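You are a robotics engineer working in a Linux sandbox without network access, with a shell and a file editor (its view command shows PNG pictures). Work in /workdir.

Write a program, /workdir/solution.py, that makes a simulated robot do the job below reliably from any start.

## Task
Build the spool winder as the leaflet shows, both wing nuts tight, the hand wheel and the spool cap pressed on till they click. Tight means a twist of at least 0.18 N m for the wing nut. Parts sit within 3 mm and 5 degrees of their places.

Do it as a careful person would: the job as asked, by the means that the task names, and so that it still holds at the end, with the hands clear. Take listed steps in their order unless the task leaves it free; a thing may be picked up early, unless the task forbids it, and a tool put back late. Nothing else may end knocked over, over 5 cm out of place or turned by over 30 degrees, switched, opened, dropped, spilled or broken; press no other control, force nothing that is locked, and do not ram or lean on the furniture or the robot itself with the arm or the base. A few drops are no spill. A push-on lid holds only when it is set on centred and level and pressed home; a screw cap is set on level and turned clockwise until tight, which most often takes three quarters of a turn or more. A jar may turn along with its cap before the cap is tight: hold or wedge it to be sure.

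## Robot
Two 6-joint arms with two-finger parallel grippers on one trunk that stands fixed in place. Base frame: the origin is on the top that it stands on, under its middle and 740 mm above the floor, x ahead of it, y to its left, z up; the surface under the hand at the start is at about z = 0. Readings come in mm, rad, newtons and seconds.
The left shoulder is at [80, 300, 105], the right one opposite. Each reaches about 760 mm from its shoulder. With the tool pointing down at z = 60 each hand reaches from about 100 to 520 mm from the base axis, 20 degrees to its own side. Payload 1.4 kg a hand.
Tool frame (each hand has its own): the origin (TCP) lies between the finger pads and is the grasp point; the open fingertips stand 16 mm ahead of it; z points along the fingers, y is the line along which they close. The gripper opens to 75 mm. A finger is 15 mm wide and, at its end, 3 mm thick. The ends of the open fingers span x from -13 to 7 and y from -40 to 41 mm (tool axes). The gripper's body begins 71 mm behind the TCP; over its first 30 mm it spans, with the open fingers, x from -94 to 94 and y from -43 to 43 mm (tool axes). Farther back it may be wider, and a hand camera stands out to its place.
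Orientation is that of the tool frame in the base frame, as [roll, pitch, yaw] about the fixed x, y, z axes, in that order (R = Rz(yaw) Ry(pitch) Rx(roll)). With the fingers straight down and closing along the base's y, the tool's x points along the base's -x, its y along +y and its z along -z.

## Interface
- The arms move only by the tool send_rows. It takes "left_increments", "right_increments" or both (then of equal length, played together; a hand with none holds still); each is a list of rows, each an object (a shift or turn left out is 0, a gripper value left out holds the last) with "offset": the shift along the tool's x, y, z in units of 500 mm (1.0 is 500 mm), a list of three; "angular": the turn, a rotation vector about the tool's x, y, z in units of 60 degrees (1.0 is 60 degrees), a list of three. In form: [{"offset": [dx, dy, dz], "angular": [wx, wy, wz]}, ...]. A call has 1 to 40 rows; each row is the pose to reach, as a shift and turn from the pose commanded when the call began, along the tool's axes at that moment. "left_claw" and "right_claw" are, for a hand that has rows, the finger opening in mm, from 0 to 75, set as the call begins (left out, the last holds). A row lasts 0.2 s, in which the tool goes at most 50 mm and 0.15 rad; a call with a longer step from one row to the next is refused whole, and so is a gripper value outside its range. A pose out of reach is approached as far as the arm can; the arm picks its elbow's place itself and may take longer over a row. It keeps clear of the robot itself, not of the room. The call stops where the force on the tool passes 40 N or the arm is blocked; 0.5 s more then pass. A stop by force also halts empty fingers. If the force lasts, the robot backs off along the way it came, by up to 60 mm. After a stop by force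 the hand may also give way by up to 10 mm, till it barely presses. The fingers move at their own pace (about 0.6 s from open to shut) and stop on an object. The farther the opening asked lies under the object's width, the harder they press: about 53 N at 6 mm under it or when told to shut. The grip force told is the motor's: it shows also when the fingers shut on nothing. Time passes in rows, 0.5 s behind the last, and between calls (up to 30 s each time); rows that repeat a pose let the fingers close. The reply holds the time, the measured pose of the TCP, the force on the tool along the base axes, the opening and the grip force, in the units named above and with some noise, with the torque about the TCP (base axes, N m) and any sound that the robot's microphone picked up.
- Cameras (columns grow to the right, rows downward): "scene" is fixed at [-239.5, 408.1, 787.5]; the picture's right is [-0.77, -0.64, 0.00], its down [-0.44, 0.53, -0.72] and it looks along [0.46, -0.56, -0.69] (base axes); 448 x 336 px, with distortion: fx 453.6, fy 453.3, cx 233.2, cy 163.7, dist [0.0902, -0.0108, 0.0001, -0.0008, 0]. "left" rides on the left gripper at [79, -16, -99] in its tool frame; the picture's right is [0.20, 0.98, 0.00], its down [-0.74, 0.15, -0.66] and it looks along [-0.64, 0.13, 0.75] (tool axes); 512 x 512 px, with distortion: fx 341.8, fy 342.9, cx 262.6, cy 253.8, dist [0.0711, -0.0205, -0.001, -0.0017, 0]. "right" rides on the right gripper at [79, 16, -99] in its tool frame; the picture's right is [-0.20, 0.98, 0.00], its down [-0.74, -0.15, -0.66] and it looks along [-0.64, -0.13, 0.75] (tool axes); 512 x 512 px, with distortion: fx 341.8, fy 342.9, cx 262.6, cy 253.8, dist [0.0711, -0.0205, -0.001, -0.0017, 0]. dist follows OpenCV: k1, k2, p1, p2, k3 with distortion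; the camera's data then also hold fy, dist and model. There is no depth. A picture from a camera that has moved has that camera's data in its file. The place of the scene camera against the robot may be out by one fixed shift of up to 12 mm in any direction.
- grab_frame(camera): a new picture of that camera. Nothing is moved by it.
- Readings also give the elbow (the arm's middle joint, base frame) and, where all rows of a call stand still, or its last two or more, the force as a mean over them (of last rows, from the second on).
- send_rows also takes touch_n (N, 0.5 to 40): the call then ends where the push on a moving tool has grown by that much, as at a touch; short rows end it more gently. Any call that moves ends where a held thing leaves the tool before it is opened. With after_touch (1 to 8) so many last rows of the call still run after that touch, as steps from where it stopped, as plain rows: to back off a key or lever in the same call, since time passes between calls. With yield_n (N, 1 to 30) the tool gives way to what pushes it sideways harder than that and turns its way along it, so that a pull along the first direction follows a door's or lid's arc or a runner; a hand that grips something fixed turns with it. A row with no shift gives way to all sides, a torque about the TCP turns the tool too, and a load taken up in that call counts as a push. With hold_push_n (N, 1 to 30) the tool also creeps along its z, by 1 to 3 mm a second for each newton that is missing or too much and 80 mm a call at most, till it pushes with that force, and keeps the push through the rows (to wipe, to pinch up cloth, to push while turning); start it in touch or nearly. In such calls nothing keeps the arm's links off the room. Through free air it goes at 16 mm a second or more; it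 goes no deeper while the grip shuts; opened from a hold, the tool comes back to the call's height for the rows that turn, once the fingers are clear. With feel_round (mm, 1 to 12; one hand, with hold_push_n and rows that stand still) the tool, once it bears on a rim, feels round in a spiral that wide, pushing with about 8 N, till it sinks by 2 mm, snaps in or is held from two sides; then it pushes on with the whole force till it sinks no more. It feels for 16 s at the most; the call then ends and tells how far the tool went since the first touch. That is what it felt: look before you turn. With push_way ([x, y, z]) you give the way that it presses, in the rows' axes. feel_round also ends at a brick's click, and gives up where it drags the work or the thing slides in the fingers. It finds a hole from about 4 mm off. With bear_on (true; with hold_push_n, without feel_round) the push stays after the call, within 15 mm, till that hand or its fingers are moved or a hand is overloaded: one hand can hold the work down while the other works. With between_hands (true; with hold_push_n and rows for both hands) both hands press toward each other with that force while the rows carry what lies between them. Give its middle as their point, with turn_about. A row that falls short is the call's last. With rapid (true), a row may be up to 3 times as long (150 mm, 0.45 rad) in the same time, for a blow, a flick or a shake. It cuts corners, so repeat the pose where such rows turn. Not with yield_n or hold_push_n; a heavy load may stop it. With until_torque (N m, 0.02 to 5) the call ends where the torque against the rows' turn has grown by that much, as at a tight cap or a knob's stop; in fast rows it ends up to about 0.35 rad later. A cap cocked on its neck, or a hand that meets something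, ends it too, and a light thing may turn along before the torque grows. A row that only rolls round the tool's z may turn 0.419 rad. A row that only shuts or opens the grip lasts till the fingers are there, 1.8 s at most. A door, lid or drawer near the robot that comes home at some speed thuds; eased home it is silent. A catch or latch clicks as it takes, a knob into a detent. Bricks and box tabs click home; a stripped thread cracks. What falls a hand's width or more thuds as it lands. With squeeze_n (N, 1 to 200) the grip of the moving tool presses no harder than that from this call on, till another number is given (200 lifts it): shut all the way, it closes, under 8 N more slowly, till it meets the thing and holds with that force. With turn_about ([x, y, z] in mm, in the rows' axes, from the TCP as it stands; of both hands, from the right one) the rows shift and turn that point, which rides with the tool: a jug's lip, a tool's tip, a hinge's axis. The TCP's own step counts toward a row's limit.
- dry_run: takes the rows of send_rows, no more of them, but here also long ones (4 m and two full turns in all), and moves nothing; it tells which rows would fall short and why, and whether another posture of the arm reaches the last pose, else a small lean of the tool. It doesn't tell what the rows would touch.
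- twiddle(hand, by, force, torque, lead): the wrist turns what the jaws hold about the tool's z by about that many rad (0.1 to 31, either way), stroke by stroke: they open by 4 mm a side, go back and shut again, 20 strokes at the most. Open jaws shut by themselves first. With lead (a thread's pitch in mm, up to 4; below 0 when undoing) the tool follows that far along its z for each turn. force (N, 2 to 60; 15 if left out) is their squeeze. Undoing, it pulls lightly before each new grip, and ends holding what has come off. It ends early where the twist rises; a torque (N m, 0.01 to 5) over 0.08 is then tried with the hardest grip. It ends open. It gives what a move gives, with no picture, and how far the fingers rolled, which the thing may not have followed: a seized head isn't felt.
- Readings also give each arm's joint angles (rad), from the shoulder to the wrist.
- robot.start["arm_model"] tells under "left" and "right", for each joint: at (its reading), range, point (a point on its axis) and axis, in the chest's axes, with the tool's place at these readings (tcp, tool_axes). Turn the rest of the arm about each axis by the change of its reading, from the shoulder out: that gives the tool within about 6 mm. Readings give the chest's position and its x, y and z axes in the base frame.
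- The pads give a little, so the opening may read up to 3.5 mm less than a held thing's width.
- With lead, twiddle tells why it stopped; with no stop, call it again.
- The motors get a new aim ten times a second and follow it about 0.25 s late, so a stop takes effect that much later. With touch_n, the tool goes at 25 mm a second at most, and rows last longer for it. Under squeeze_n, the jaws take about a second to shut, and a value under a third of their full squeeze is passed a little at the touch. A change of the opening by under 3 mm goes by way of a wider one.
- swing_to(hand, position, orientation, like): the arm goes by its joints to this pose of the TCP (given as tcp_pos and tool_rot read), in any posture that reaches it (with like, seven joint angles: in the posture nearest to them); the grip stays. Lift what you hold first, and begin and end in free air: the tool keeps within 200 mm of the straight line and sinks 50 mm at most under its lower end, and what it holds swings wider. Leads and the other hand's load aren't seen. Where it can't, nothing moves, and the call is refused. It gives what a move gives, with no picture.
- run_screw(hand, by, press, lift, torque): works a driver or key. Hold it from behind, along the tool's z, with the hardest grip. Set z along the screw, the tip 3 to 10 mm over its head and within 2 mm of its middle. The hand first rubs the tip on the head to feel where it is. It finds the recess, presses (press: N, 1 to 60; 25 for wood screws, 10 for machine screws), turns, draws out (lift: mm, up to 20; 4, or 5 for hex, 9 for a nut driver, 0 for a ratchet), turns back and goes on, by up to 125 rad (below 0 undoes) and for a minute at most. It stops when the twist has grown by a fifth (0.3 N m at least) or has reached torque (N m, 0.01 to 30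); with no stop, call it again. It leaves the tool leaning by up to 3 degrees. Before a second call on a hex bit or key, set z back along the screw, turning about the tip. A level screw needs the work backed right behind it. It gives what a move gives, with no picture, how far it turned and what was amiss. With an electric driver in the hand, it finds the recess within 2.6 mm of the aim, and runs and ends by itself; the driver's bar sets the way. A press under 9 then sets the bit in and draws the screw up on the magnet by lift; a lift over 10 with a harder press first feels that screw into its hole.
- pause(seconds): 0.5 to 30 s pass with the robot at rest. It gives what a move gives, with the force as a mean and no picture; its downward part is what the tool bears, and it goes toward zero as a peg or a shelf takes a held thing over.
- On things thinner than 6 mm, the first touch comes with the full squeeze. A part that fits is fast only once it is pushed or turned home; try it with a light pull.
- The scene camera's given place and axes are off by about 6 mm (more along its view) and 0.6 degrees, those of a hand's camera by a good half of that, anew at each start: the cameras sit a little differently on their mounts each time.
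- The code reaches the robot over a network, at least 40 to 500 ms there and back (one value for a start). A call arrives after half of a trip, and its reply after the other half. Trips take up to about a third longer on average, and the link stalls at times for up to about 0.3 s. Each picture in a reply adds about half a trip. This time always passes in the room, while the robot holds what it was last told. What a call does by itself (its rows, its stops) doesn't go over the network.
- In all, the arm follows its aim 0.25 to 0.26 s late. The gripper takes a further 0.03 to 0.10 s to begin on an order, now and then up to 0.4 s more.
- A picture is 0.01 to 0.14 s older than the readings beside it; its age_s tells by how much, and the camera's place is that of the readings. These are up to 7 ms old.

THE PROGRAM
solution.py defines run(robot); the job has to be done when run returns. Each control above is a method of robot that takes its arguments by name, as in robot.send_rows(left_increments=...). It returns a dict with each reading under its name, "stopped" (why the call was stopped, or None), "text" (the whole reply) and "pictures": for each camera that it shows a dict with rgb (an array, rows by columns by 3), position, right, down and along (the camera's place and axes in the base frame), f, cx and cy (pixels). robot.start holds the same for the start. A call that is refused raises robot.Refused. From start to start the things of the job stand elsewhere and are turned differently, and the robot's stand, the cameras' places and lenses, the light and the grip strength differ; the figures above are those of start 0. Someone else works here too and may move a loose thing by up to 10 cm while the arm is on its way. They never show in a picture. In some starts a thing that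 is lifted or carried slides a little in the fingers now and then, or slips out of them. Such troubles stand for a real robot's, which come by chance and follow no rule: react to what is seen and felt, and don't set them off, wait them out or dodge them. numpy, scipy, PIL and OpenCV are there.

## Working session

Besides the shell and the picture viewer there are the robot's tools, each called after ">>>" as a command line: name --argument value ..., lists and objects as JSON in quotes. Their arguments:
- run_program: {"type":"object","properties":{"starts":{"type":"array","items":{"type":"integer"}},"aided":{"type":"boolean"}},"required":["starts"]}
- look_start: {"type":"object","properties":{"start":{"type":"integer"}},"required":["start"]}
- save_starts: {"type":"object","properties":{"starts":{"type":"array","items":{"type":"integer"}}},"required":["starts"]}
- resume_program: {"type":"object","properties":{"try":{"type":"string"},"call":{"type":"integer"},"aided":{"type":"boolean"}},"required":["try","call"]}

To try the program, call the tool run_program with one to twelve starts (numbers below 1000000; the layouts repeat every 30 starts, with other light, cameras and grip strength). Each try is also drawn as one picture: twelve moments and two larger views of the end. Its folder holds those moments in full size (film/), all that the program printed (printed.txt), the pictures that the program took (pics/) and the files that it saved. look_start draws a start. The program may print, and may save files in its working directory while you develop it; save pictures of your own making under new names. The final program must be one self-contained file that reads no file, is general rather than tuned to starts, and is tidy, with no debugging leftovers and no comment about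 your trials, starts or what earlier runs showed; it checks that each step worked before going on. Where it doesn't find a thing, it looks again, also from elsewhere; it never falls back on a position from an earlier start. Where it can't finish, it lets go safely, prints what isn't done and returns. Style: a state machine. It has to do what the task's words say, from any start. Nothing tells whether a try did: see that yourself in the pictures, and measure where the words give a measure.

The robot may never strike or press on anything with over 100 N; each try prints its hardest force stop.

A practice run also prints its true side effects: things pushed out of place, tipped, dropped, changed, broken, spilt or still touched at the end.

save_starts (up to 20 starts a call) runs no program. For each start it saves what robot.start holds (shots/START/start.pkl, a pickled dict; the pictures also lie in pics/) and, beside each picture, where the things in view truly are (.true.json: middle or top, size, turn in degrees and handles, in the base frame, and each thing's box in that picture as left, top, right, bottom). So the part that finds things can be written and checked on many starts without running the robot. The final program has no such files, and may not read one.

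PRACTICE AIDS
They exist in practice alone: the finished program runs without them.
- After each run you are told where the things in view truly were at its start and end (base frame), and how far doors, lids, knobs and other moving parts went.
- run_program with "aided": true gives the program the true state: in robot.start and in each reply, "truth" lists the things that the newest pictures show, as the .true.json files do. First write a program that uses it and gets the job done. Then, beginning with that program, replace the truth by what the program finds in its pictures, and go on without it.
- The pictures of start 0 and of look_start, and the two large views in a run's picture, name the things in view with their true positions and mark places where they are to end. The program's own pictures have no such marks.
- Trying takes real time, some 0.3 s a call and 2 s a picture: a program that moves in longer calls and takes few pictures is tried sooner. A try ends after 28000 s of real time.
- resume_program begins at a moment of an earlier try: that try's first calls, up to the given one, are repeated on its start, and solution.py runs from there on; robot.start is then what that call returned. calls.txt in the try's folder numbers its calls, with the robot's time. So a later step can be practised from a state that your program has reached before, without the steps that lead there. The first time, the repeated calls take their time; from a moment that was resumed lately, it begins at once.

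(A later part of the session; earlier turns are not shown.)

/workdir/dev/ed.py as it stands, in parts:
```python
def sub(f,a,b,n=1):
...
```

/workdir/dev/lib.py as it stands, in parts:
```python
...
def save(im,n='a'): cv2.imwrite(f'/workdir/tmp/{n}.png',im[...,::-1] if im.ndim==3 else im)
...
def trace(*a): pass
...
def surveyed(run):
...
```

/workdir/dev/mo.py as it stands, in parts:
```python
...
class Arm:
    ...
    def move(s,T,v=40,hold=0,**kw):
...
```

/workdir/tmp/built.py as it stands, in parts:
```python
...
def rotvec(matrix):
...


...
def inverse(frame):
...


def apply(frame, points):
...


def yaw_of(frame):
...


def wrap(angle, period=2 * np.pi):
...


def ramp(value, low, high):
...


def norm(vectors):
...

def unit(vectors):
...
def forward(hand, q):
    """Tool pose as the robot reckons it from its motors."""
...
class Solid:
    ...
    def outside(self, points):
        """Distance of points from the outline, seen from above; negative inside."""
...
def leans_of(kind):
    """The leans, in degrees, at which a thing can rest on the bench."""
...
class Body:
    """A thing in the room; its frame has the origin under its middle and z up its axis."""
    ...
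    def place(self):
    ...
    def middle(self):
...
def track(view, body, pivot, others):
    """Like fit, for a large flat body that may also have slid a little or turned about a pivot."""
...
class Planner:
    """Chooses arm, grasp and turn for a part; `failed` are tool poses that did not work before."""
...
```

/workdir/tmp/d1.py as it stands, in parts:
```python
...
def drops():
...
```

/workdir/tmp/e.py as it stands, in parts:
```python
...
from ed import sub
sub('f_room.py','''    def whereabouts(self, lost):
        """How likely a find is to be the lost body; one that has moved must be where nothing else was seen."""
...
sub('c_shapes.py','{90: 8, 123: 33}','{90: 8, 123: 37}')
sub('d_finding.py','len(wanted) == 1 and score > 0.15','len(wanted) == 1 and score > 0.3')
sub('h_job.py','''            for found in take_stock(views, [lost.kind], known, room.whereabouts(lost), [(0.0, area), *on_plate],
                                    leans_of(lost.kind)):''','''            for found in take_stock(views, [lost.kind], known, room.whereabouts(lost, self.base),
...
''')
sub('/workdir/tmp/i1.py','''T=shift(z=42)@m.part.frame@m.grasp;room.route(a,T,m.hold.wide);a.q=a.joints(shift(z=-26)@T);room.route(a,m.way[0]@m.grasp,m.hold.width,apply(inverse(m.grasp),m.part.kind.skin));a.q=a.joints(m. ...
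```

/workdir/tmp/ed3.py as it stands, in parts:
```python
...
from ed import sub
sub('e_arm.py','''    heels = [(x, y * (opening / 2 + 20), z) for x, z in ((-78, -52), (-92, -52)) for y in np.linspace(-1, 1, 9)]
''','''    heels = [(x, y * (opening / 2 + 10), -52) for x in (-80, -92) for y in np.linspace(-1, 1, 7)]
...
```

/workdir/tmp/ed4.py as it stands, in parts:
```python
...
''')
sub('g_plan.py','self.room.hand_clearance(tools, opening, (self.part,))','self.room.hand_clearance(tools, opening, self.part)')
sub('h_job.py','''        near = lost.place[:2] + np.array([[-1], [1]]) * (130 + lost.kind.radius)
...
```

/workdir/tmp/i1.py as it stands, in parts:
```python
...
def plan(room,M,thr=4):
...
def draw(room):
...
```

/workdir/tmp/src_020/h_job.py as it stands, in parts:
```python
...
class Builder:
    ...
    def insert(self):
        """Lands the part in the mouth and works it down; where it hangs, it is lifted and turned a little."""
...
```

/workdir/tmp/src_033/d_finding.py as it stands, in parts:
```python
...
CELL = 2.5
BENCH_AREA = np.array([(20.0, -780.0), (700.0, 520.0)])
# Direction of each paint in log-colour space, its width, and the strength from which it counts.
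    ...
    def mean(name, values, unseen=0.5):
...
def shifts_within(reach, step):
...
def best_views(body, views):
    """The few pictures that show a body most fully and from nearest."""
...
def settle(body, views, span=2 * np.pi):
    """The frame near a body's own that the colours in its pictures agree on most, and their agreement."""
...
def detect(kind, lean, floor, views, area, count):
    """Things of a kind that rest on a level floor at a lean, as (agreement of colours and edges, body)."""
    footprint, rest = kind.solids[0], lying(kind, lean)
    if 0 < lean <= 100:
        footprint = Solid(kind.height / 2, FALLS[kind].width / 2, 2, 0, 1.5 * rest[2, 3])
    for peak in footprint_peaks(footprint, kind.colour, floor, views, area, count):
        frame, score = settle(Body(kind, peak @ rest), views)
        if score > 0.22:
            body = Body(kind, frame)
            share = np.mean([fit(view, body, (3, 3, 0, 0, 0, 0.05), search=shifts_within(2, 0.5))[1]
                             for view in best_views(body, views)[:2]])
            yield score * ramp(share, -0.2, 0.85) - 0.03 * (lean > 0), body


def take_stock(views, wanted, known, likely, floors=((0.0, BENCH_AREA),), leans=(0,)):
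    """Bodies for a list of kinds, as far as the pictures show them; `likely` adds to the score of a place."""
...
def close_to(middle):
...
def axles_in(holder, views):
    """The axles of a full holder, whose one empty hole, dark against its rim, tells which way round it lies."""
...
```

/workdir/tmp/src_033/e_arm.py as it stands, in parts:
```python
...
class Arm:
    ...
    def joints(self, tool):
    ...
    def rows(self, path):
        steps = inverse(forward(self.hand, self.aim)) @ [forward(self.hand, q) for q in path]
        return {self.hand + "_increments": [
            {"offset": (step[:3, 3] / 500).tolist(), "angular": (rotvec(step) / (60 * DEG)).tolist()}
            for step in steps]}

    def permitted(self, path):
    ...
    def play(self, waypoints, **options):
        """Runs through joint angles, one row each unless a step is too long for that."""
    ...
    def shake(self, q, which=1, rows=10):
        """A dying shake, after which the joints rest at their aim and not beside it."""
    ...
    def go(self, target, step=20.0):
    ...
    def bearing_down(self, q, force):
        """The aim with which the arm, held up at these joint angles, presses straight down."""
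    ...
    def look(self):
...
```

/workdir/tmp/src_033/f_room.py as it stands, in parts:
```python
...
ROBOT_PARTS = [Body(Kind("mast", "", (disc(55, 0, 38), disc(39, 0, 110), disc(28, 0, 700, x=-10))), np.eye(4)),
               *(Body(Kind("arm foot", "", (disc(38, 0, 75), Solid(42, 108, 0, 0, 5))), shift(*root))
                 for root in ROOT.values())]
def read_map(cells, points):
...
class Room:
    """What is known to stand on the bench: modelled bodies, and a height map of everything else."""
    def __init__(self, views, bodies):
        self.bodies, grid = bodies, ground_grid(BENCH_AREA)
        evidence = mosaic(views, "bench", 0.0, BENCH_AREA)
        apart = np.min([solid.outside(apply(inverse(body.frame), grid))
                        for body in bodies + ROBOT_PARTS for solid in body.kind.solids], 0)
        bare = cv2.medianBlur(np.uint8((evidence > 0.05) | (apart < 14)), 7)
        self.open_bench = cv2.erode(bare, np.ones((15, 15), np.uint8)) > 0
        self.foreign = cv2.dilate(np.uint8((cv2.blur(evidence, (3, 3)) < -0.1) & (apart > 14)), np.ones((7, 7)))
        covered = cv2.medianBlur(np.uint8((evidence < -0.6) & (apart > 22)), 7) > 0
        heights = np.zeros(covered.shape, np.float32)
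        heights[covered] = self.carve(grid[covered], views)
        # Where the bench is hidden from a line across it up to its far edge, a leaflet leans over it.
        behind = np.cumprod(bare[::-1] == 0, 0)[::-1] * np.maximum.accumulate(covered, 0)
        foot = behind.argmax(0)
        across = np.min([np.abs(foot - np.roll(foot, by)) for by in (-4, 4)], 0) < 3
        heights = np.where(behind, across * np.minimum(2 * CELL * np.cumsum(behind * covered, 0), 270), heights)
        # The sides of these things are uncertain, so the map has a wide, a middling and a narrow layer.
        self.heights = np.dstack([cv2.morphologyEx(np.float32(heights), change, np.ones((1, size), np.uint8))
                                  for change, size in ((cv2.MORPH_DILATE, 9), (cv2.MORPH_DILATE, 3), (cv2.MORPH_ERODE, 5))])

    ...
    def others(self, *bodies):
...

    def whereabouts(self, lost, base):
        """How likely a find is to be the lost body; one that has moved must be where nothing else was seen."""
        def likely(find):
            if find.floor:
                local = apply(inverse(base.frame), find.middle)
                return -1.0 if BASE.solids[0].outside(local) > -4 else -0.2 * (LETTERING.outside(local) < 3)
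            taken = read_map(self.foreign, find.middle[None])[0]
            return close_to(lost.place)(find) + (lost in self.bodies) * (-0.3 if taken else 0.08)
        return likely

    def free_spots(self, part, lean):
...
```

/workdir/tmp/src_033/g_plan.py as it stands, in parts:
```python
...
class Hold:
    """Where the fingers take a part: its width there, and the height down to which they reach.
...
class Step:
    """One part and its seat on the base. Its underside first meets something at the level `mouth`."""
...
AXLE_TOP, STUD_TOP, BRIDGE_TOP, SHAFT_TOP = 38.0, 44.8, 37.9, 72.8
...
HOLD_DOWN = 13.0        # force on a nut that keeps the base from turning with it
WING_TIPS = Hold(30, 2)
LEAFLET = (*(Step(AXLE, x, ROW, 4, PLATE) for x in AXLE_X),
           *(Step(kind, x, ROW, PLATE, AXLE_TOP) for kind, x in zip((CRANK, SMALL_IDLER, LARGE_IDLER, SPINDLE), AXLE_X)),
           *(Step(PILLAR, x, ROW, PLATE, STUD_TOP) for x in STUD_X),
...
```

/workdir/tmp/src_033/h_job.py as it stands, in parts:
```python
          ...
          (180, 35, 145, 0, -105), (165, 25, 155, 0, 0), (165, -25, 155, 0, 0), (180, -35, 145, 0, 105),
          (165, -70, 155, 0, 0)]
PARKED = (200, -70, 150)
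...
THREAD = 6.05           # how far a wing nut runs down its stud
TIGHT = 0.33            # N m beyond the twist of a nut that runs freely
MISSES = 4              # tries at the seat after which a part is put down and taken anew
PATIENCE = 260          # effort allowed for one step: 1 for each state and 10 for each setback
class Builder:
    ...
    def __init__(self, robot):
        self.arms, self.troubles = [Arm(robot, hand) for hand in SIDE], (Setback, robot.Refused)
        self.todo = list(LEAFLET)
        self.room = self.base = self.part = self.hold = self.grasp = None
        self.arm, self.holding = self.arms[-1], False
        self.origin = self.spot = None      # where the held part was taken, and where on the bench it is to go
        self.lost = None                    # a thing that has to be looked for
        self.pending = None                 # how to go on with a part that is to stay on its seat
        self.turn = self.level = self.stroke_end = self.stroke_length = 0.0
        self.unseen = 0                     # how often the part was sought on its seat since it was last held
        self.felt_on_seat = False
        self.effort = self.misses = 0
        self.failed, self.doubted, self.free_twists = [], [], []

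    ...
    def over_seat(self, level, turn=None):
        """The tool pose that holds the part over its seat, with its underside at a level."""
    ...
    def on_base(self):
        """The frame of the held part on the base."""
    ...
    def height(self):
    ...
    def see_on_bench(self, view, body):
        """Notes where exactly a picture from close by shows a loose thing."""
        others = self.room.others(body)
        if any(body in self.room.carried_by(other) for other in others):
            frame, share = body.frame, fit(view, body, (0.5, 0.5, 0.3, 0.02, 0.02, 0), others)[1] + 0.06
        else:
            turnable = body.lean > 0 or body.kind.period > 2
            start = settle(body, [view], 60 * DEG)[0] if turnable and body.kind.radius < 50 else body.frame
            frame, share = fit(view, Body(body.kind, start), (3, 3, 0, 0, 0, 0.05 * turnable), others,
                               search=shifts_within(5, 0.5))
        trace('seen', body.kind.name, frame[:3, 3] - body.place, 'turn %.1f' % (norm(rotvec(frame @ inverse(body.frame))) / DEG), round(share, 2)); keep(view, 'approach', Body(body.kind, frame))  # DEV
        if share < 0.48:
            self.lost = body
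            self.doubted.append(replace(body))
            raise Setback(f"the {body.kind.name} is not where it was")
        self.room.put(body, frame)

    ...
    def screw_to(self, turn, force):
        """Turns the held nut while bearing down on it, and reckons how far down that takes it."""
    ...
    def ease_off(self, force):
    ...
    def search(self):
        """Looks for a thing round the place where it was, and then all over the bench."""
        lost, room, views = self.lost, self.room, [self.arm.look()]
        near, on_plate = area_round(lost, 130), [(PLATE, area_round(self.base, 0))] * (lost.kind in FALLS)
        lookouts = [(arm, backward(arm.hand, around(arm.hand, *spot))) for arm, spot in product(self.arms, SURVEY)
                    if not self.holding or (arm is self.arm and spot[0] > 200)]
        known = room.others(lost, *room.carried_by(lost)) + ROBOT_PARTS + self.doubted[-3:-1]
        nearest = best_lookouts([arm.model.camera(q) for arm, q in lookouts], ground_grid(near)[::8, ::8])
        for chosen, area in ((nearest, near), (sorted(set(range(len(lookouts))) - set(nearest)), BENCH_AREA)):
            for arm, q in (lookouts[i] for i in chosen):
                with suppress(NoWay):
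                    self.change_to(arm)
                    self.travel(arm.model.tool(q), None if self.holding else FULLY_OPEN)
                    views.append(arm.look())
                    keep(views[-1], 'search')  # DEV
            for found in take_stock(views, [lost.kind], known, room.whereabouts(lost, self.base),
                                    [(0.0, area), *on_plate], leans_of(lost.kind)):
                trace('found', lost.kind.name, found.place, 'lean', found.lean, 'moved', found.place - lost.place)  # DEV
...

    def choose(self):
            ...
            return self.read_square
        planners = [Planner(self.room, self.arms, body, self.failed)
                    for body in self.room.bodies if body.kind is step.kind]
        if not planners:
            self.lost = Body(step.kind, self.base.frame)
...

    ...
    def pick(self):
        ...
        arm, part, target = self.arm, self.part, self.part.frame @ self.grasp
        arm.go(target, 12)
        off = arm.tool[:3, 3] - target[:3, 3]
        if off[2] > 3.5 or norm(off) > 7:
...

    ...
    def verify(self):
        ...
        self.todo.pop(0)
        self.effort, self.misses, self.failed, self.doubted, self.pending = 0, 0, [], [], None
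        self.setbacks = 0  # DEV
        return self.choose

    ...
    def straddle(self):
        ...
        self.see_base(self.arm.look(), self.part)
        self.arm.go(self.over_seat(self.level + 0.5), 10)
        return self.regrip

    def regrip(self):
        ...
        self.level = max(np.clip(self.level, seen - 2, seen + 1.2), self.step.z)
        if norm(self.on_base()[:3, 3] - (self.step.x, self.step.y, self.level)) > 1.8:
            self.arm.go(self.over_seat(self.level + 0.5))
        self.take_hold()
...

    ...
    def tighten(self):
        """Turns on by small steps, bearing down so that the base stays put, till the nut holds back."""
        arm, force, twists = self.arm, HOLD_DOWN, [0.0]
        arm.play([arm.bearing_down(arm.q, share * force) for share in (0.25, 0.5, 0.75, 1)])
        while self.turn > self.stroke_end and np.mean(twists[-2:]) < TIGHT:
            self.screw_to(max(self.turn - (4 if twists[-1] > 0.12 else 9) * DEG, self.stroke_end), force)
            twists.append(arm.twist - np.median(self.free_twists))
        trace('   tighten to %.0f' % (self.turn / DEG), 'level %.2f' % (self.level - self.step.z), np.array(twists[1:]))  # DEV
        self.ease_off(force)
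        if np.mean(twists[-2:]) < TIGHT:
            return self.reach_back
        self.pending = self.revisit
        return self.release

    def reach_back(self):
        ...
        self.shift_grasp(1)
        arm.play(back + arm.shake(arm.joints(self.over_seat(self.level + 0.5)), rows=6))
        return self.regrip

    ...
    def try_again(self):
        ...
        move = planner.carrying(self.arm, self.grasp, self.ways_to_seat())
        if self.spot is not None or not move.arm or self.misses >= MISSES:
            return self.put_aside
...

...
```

```bash
cd /workdir; cat > tmp/e36.py <<'EOF'
import sys;sys.path.insert(0,'dev')
from ed import sub
sub('e_arm.py','''        steps = inverse(forward(self.hand, self.aim)) @ [forward(self.hand, q) for q in path]
        return {self.hand + "_increments": [
            {"offset": (step[:3, 3] / 500).tolist(), "angular": (rotvec(step) / (60 * DEG)).tolist()}
            for step in steps]}
''','''        """Joint angles as rows, whose rotation vectors run on smoothly beyond half a turn."""
        rows, turn = [], np.zeros(3)
        for step in inverse(forward(self.hand, self.aim)) @ [forward(self.hand, q) for q in path]:
            ways = rotvec(step) - np.outer((0, 2 * np.pi), unit(rotvec(step)))
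            turn = ways[norm(ways - turn).argmin()]
            rows.append({"offset": (step[:3, 3] / 500).tolist(), "angular": (turn / (60 * DEG)).tolist()})
        return {self.hand + "_increments": rows}
''')
sub('h_job.py','if self.spot is not None or not move.arm or self.misses >= MISSES:','if self.spot is not None or move.cost > 80 or self.misses >= MISSES:')
sub('d_finding.py','np.array([(20.0, -780.0), (700.0, 520.0)])','np.array([(-60.0, -780.0), (700.0, 520.0)])')
sub('h_job.py','''          (165, -70, 155, 0, 0)]''','''          (165, -70, 155, 0, 0), (190, -112, 155, 0, 0)]''')
sub('h_job.py','''        """Turns on by small steps, bearing down so that the base stays put, till the nut holds back."""
        arm, force, twists = self.arm, HOLD_DOWN, [0.0]
        arm.play([arm.bearing_down(arm.q, share * force) for share in (0.25, 0.5, 0.75, 1)])
        while self.turn > self.stroke_end and np.mean(twists[-2:]) < TIGHT:
            self.screw_to(max(self.turn - (4 if twists[-1] > 0.12 else 9) * DEG, self.stroke_end), force)
            twists.append(arm.twist - np.median(self.free_twists))
        trace('   tighten to %.0f' % (self.turn / DEG), 'level %.2f' % (self.level - self.step.z), np.array(twists[1:]))  # DEV
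        self.ease_off(force)
        if np.mean(twists[-2:]) < TIGHT:
            return self.reach_back
''','''        """Turns on by small steps till the nut holds back, bearing down the harder the more the base turns along."""
        arm, base, stud = self.arm, replace(self.base), apply(self.base.frame, (self.step.x, self.step.y, 0))
        force, twists, slip, tight = HOLD_DOWN, [0.0], 0.0, False
        arm.play([arm.bearing_down(arm.q, share * force) for share in (0.25, 0.5, 0.75, 1)])
        while self.turn > self.stroke_end and not tight:
            self.screw_to(max(self.turn - (4 if twists[-1] > SNUG else 9) * DEG, self.stroke_end), force)
            twists.append(arm.twist - np.median(self.free_twists))
            if twists[-1] > SNUG:
                frame, share = track(arm.look(), base, stud, self.room.others(self.base))
                base.frame = frame if share > 0.45 else base.frame
                slip = wrap(yaw_of(self.base.frame) - yaw_of(base.frame))
                force = max(force, HOLD_DOWN + 10 * ramp(slip, 2 * DEG, 7 * DEG))
                trace('      slip %.1f twist %.2f share %.2f z %.1f' % (slip / DEG, twists[-1], share, self.height() - self.step.z))  # DEV
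            tight = np.mean(twists[-2:]) > TIGHT - 0.08 * ramp(slip, 8 * DEG, 16 * DEG)
        trace('   tighten to %.0f' % (self.turn / DEG), 'level %.2f' % (self.level - self.step.z), np.array(twists[1:]))  # DEV
        self.ease_off(force)
        if slip > 2 * DEG:
            self.base.frame, self.turn, self.stroke_end = base.frame, self.turn + slip, self.stroke_end + slip
        if not tight:
            return self.reach_back
''')
sub('h_job.py','''TIGHT = 0.33            # N m beyond the twist of a nut that runs freely
''','''SNUG, TIGHT = 0.12, 0.33    # N m beyond the twist of a nut that runs freely
NUT_LIFT = 1.5          # the fingers take a nut anew this much higher, so that they do not rub on the bridge
''')
sub('h_job.py','self.arm.go(self.over_seat(self.level + 0.5), 10)','self.arm.go(self.over_seat(self.level + NUT_LIFT), 10)')
sub('h_job.py','''        if norm(self.on_base()[:3, 3] - (self.step.x, self.step.y, self.level)) > 1.8:
            self.arm.go(self.over_seat(self.level + 0.5))''','''        if norm(self.on_base()[:3, 3] - (self.step.x, self.step.y, self.level + 1)) > 1.8:
            self.arm.go(self.over_seat(self.level + NUT_LIFT))''')
sub('h_job.py','arm.shake(arm.joints(self.over_seat(self.level + 0.5)), rows=6)','arm.shake(arm.joints(self.over_seat(self.level + NUT_LIFT)), rows=6)')
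sub('d_finding.py','''            share = np.mean([fit(view, body, (3, 3, 0, 0, 0, 0.05), search=shifts_within(2, 0.5))[1]
                             for view in best_views(body, views)[:2]])''','''            share = np.mean([fit(view, body, (3, 3, 0, 0, 0, 0.05), search=shifts_within(2, 0.5))[1]
                             for view in best_views(body, views)[:2]] or 0)''')
sub('f_room.py','''        self.heights = np.dstack([cv2.morphologyEx(np.float32(heights), change, np.ones((1, size), np.uint8))
                                  for change, size in ((cv2.MORPH_DILATE, 9), (cv2.MORPH_DILATE, 3), (cv2.MORPH_ERODE, 5))])''','''        layers = (cv2.dilate, 9), (cv2.dilate, 3), (cv2.erode, 5)
        self.heights = np.dstack([change(np.float32(heights), np.ones((1, size), np.uint8)) for change, size in layers])''')
sub('g_plan.py','''           *(Step(kind, x, ROW, PLATE, AXLE_TOP) for kind, x in zip((CRANK, SMALL_IDLER, LARGE_IDLER, SPINDLE), AXLE_X)),''','''           *(Step(gear, x, ROW, PLATE, AXLE_TOP) for gear, x in zip(GEARS, AXLE_X)),''')
sub('g_plan.py','''WING_TIPS = Hold(30, 2)
''','''WING_TIPS = Hold(30, 2)
GEARS = CRANK, SMALL_IDLER, LARGE_IDLER, SPINDLE
''')
EOF
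python3 tmp/e36.py; cp dev/wrapper.py solution.py
cat > tmp/d3.py <<'EOF'
import sys;sys.path.insert(0,'/workdir/tmp')
from d1 import *
D=drops();i=int(sys.argv[1])
for k in list(dict.fromkeys(d[1] for d in D))[i::2]:
    o=''
    for s,kk,p0,V,B,t in D:
        if kk is not k or not t: continue
        c=np.array(t['centre']);sc=[]
        for lean in leans_of(k):
            H=[h[0]+0.03*(lean>0) for h in detect(k,lean,0.,V,c[:2]+[[-60],[60]],4) if norm(h[1].middle[:2]-c[:2])<20]
            sc.append('%d:%.2f'%(lean,max(H,default=0)))
        o+=f"\n     {t['tilt']:.0f} z{t['foot_top_z'][0]:.0f}> "+' '.join(sc)
    print(k.name,o.replace('\n     ',' | '),flush=True)
EOF
(python3 tmp/d3.py 0 > tmp/o0.txt & python3 tmp/d3.py 1 > tmp/o1.txt; wait); cat tmp/o0.txt tmp/o1.txt
```

```text
axle  | 0 z4> 0:0.00 90:0.00 | 0 z4> 0:0.11 90:0.25 | 90 z-1> 0:0.32 90:0.46 | 90 z13> 0:0.00 90:0.00 | 90 z-1> 0:0.24 90:0.67 | 90 z-1> 0:0.15 90:0.71 | 90 z0> 0:0.22 90:0.89 | 90 z13> 0:0.00 90:0.17 | 90 z-1> 0:0.12 90:0.73 | 90 z-1> 0:0.16 90:0.68 | 90 z-1> 0:0.24 90:0.67 | 82 z12> 0:0.00 90:0.00 | 90 z-1> 0:0.24 90:0.69 | 90 z-1> 0:0.44 90:0.68 | 90 z12> 0:0.00 90:0.00 | 90 z-2> 0:0.00 90:0.32
small idler  | 180 z0> 0:0.44 90:0.43 180:0.92 | 0 z0> 0:0.80 90:0.52 180:0.75 | 180 z0> 0:0.47 90:0.63 180:0.89 | 0 z0> 0:0.89 90:0.38 180:0.85 | 0 z0> 0:0.74 90:0.26 180:0.70 | 180 z0> 0:0.50 90:0.55 180:0.88 | 0 z0> 0:0.67 90:0.65 180:0.66 | 180 z0> 0:0.00 90:0.50 180:0.09
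pillar  | 90 z-3> 0:0.32 90:0.96 | 180 z0> 0:0.46 90:0.46 | 90 z0> 0:0.35 90:0.89 | 0 z0> 0:0.87 90:0.75 | 0 z0> 0:0.59 90:0.52 | 0 z0> 0:0.56 90:0.49 | 90 z0> 0:0.26 90:0.91 | 0 z0> 0:0.94 90:0.45
hand wheel  | 0 z0> 0:0.68 152:0.33 | 0 z0> 0:0.78 152:0.42 | 0 z0> 0:0.64 152:0.35 | 152 z-21> 0:0.00 152:0.00
guide post  | 0 z0> 0:0.92 90:0.21 | 77 z-5> 0:0.26 90:0.40 | 90 z-2> 0:0.33 90:0.91 | 80 z-3> 0:0.23 90:0.74 | 90 z-3> 0:0.23 90:0.85 | 0 z0> 0:0.92 90:0.16 | 90 z-1> 0:0.12 90:0.81
crank gear  | 0 z0> 0:0.73 131:0.13 | 0 z0> 0:0.77 131:0.25 | 0 z0> 0:0.74 131:0.11 | 0 z0> 0:0.77 131:0.14 | 0 z0> 0:0.72 131:0.14 | 0 z0> 0:0.74 131:0.14 | 0 z0> 0:0.46 131:0.14 | 0 z0> 0:0.45 131:0.15
spindle gear  | 100 z-13> 0:0.00 100:0.72 | 100 z-13> 0:0.00 100:0.58 | 100 z-11> 0:0.19 100:0.73 | 0 z0> 0:0.73 100:0.00 | 100 z-10> 0:0.00 100:0.00 | 100 z-15> 0:0.23 100:0.78 | 100 z-16> 0:0.20 100:0.72 | 100 z-16> 0:0.15 100:0.77
wing nut  | 90 z-5> 0:0.31 90:0.38 123:0.33 | 123 z-4> 0:0.33 90:0.30 123:0.48 | 90 z-3> 0:0.31 90:0.67 123:0.30 | 90 z-3> 0:0.38 90:0.50 123:0.46 | 0 z0> 0:0.77 90:0.32 123:0.40 | 0 z0> 0:0.69 90:0.25 123:0.39
spool cap  | 0 z0> 0:0.82 90:0.56 180:0.25 | 180 z0> 0:0.67 90:0.50 180:0.80 | 180 z0> 0:0.61 90:0.49 180:0.73
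guide roller  | 180 z0> 0:0.62 90:0.54 | 90 z-1> 0:0.40 90:0.72 | 0 z0> 0:1.07 90:0.68 | 90 z-4> 0:0.35 90:0.87 | 0 z0> 0:1.01 90:0.84 | 0 z0> 0:1.02 90:0.46 | 0 z0> 0:0.75 90:0.78
```

```bash
cd /workdir; cat > tmp/e37.py <<'EOF'
import sys;sys.path.insert(0,'dev')
from ed import sub
sub('d_finding.py','yield score * ramp(share, -0.2, 0.85) - 0.03 * (lean > 0), body','yield score * ramp(share, -0.2, 0.85), body')
sub('f_room.py','''    def whereabouts(self, lost, base):
        """How likely a find is to be the lost body; one that has moved must be where nothing else was seen."""
        def likely(find):
            if find.floor:
                local = apply(inverse(base.frame), find.middle)
                return -1.0 if BASE.solids[0].outside(local) > -4 else -0.2 * (LETTERING.outside(local) < 3)
            taken = read_map(self.foreign, find.middle[None])[0]
            return close_to(lost.place)(find) + (lost in self.bodies) * (-0.3 if taken else 0.08)
        return likely
''','''    def whereabouts(self, lost, base, handled):
        """How likely a find is to be the lost body: where nothing else was seen, and upright unless it was handled."""
        def likely(find):
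            if find.floor:
                local = apply(inverse(base.frame), find.middle)
                return -1.0 if BASE.solids[0].outside(local) > -4 else -0.2 * (LETTERING.outside(local) < 3)
            taken = read_map(self.foreign, find.middle[None])[0]
            return close_to(lost.place)(find) + (lost in self.bodies) * (-0.3 if taken else 0.1)
        toppling = 0.02 if lost.kind is AXLE else 0.07 if handled else 0.2
        return lambda find: likely(find) - toppling * (find.lean > 0)
''')
sub('h_job.py','room.whereabouts(lost, self.base),','room.whereabouts(lost, self.base, self.handled),')
sub('h_job.py','''        self.felt_on_seat = False
''','''        self.handled = self.felt_on_seat = False
''')
sub('h_job.py','''        arm.go(target, 12)
        off =''','''        self.handled = True
        arm.go(target, 12)
        off =''')
sub('h_job.py','''        self.effort, self.misses, self.failed, self.doubted, self.pending = 0, 0, [], [], None
''','''        self.effort, self.misses, self.failed, self.doubted, self.pending, self.handled = 0, 0, [], [], None, False
''')
sub('h_job.py','''            start = settle(body, [view], 60 * DEG)[0] if turnable and body.kind.radius < 50 else body.frame
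            frame, share = fit(view, Body(body.kind, start), (3, 3, 0, 0, 0, 0.05 * turnable), others,
                               search=shifts_within(5, 0.5))
''','''            starts = [settle(body, [view], 60 * DEG)[0] if turnable and body.kind.radius < 50 else body.frame]
            frame, share = max((fit(view, Body(body.kind, start), (3, 3, 0, 0, 0, 0.05 * turnable), others,
                                    search=shifts_within(5, 0.5)) for start in starts + [body.frame] * (body.lean > 0)),
                               key=lambda result: result[1])
''')
sub('h_job.py','''        planners = [Planner(self.room, self.arms, body, self.failed)
                    for body in self.room.bodies if body.kind is step.kind]
''','''        parts = [body for body in self.room.bodies if body.kind is step.kind]
        fallen = [body for body in parts if body.lean]
        planners = [Planner(self.room, self.arms, body, self.failed) for body in fallen or parts]
''')
EOF
python3 tmp/e37.py; cat > tmp/l25.py <<'EOF'
import sys;sys.path.insert(0,'tmp')
from i1 import *
V,M=surveyed(sys.argv[1])
B=take_stock(V,[BASE,HOLDER],ROBOT_PARTS,close_to((300,-150,0)));base,holder=sorted(B,key=lambda b:b.kind is HOLDER)
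B+=take_stock(V,[s.kind for s in LEAFLET if s.kind is not AXLE],ROBOT_PARTS+B,close_to(base.place))
print([(b.kind.name,b.place[:2].round()) for b in B])
room=Room(V,B+axles_in(holder,V));save(cv2.resize(draw(room),None,fx=1.6,fy=1.6));print(plan(room,M))
EOF
time python3 tmp/l25.py 033_start55; grep -n "SETBACK\|found\|==\|hit\|seen" runs/033_start59/out.txt | cut -c1-170 | head -40
```

```text
[('axle holder', array([ 202., -405.])), ('base', array([ 270., -187.])), ('collar', array([ 395., -362.])), ('spool', array([ 280., -471.])), ('guide roller', array([ 132., -229.])), ('bridge', array([ 384., -205.])), ('guide post', array([ 406., -471.])), ('pillar', array([386.,  34.])), ('small idler', array([212., -32.])), ('large idler', array([289.,  26.])), ('crank gear', array([ 115., -152.])), ('hand wheel', array([ 299., -362.])), ('pillar', array([156., -59.])), ('spindle gear', array([224.,  40.])), ('wing nut', array([109., -74.])), ('wing nut', array([389., 224.])), ('spool cap', array([   2., -418.]))]
 nut:r40/84.4Wr10/2.9 rol:r-10/5.3
2:  70    52 == axle right [ 261.92 -375.86    4.  ] lean 0 cost 0.3 tilt 10 10 turn -120 
3:  74    88 seen axle holder [-0.45 -0.01 -0.  ] turn 0.3 0.87
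4:  74    88 seen axle [0. 0. 0.] turn 0.0 0.76
20:  90   116 == axle right [ 258.46 -344.02    4.  ] lean 0 cost 0.3 tilt 10 10 turn -120 
21:  94   124 seen axle holder [-0.58 -0.01 -0.  ] turn 0.2 0.89
22:  94   124 seen axle [0. 0. 0.] turn 0.0 0.72
36: 109   148 == axle right [ 252.37 -280.27    4.  ] lean 0 cost 0.3 tilt 10 10 turn -135 
37: 113   155 seen axle holder [-0.83 -0.08 -0.  ] turn 0.4 0.91
38: 113   155 seen axle [0. 0. 0.] turn 0.0 0.76
41: 118   165 SETBACK carry stopped in row 16 (right hand): the held thing left the tool; the commanded pose is now the measured one
46: 131   184 SETBACK verify the fingers missed the axle
50: 140   196 SETBACK verify the axle is not on its seat
54: 149   208 SETBACK verify the axle is not on its seat
55: 173   256       hit axle 0 [222.04 -44.25  17.  ] 0.48 -1
56: 173   256       hit axle 90 [ 353.52 -129.11   17.9 ] 0.43 9
57: 173   256       hit axle 90 [ 253.04 -266.25    3.9 ] 0.41 -3
58: 173   256       hit axle 90 [ 441.04 -227.25    3.9 ] 0.39 -3
59: 173   256       hit axle 0 [ 356.02 -218.11   31.  ] 0.36 -2
60: 173   256       hit axle 90 [443.54 -14.75   3.9 ] 0.31 -3
61: 173   256       hit axle 90 [ 453.04 -215.75    3.9 ] 0.31 -1
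62: 173   256 found axle [ 363.75 -115.53   17.9 ] lean 90 moved [ 4.26 20.27 14.1 ]
63: 174   270 == axle right [ 363.75 -115.53   17.9 ] lean 90 cost 3.5 tilt 46 -44 turn 47 FERRY [ 250. -150.]
64: 178   288 seen axle [5.44 6.57 0.  ] turn 3.2 0.47
65: 178   288 SETBACK approach the axle is not where it was
66: 202   335       hit axle 90 [ 352.52 -129.11   17.9 ] 0.51 9
67: 202   335       hit axle 0 [ 431.3  -226.98   17.  ] 0.41 -3
68: 202   335       hit axle 0 [ 431.3  -226.48   17.  ] 0.41 -3
69: 202   335       hit axle 90 [442.8  -14.48   3.9 ] 0.39 -3
70: 202   335       hit axle 0 [ 344.02 -138.11   31.  ] 0.34 1
71: 202   335 found axle [ 362.75 -115.53   17.9 ] lean 90 moved [-1.  0.  0.]
72: 203   349 == axle right [ 254.53 -312.21    4.  ] lean 0 cost 5.0 tilt 18 18 turn -180 
73: 207   358 seen axle holder [-1.66 -0.17 -0.  ] turn 0.5 0.95
74: 207   358 seen axle [0. 0. 0.] turn 0.0 0.66
91: 227   387 SETBACK choose there is no way to take the axle to its seat
92: 251   442       hit axle 90 [ 351.94 -128.57   17.9 ] 0.47 7
93: 251   442       hit axle 90 [432.8  -25.48   3.9 ] 0.41 -3
94: 251   442       hit axle 90 [ 444.3  -227.98    3.9 ] 0.34 -3
95: 251   442       hit axle 90 [454.8  -62.48   3.9 ] 0.32 0
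96: 251   442       hit axle 0 [ 355.44 -217.57   31.  ] 0.31 -1
97: 251   442 found axle [ 362.17 -114.99   17.9 ] lean 90 moved [-0.58  0.54  0.  ]
real	0m49.357s
user	0m48.831s
sys	0m0.500s
```

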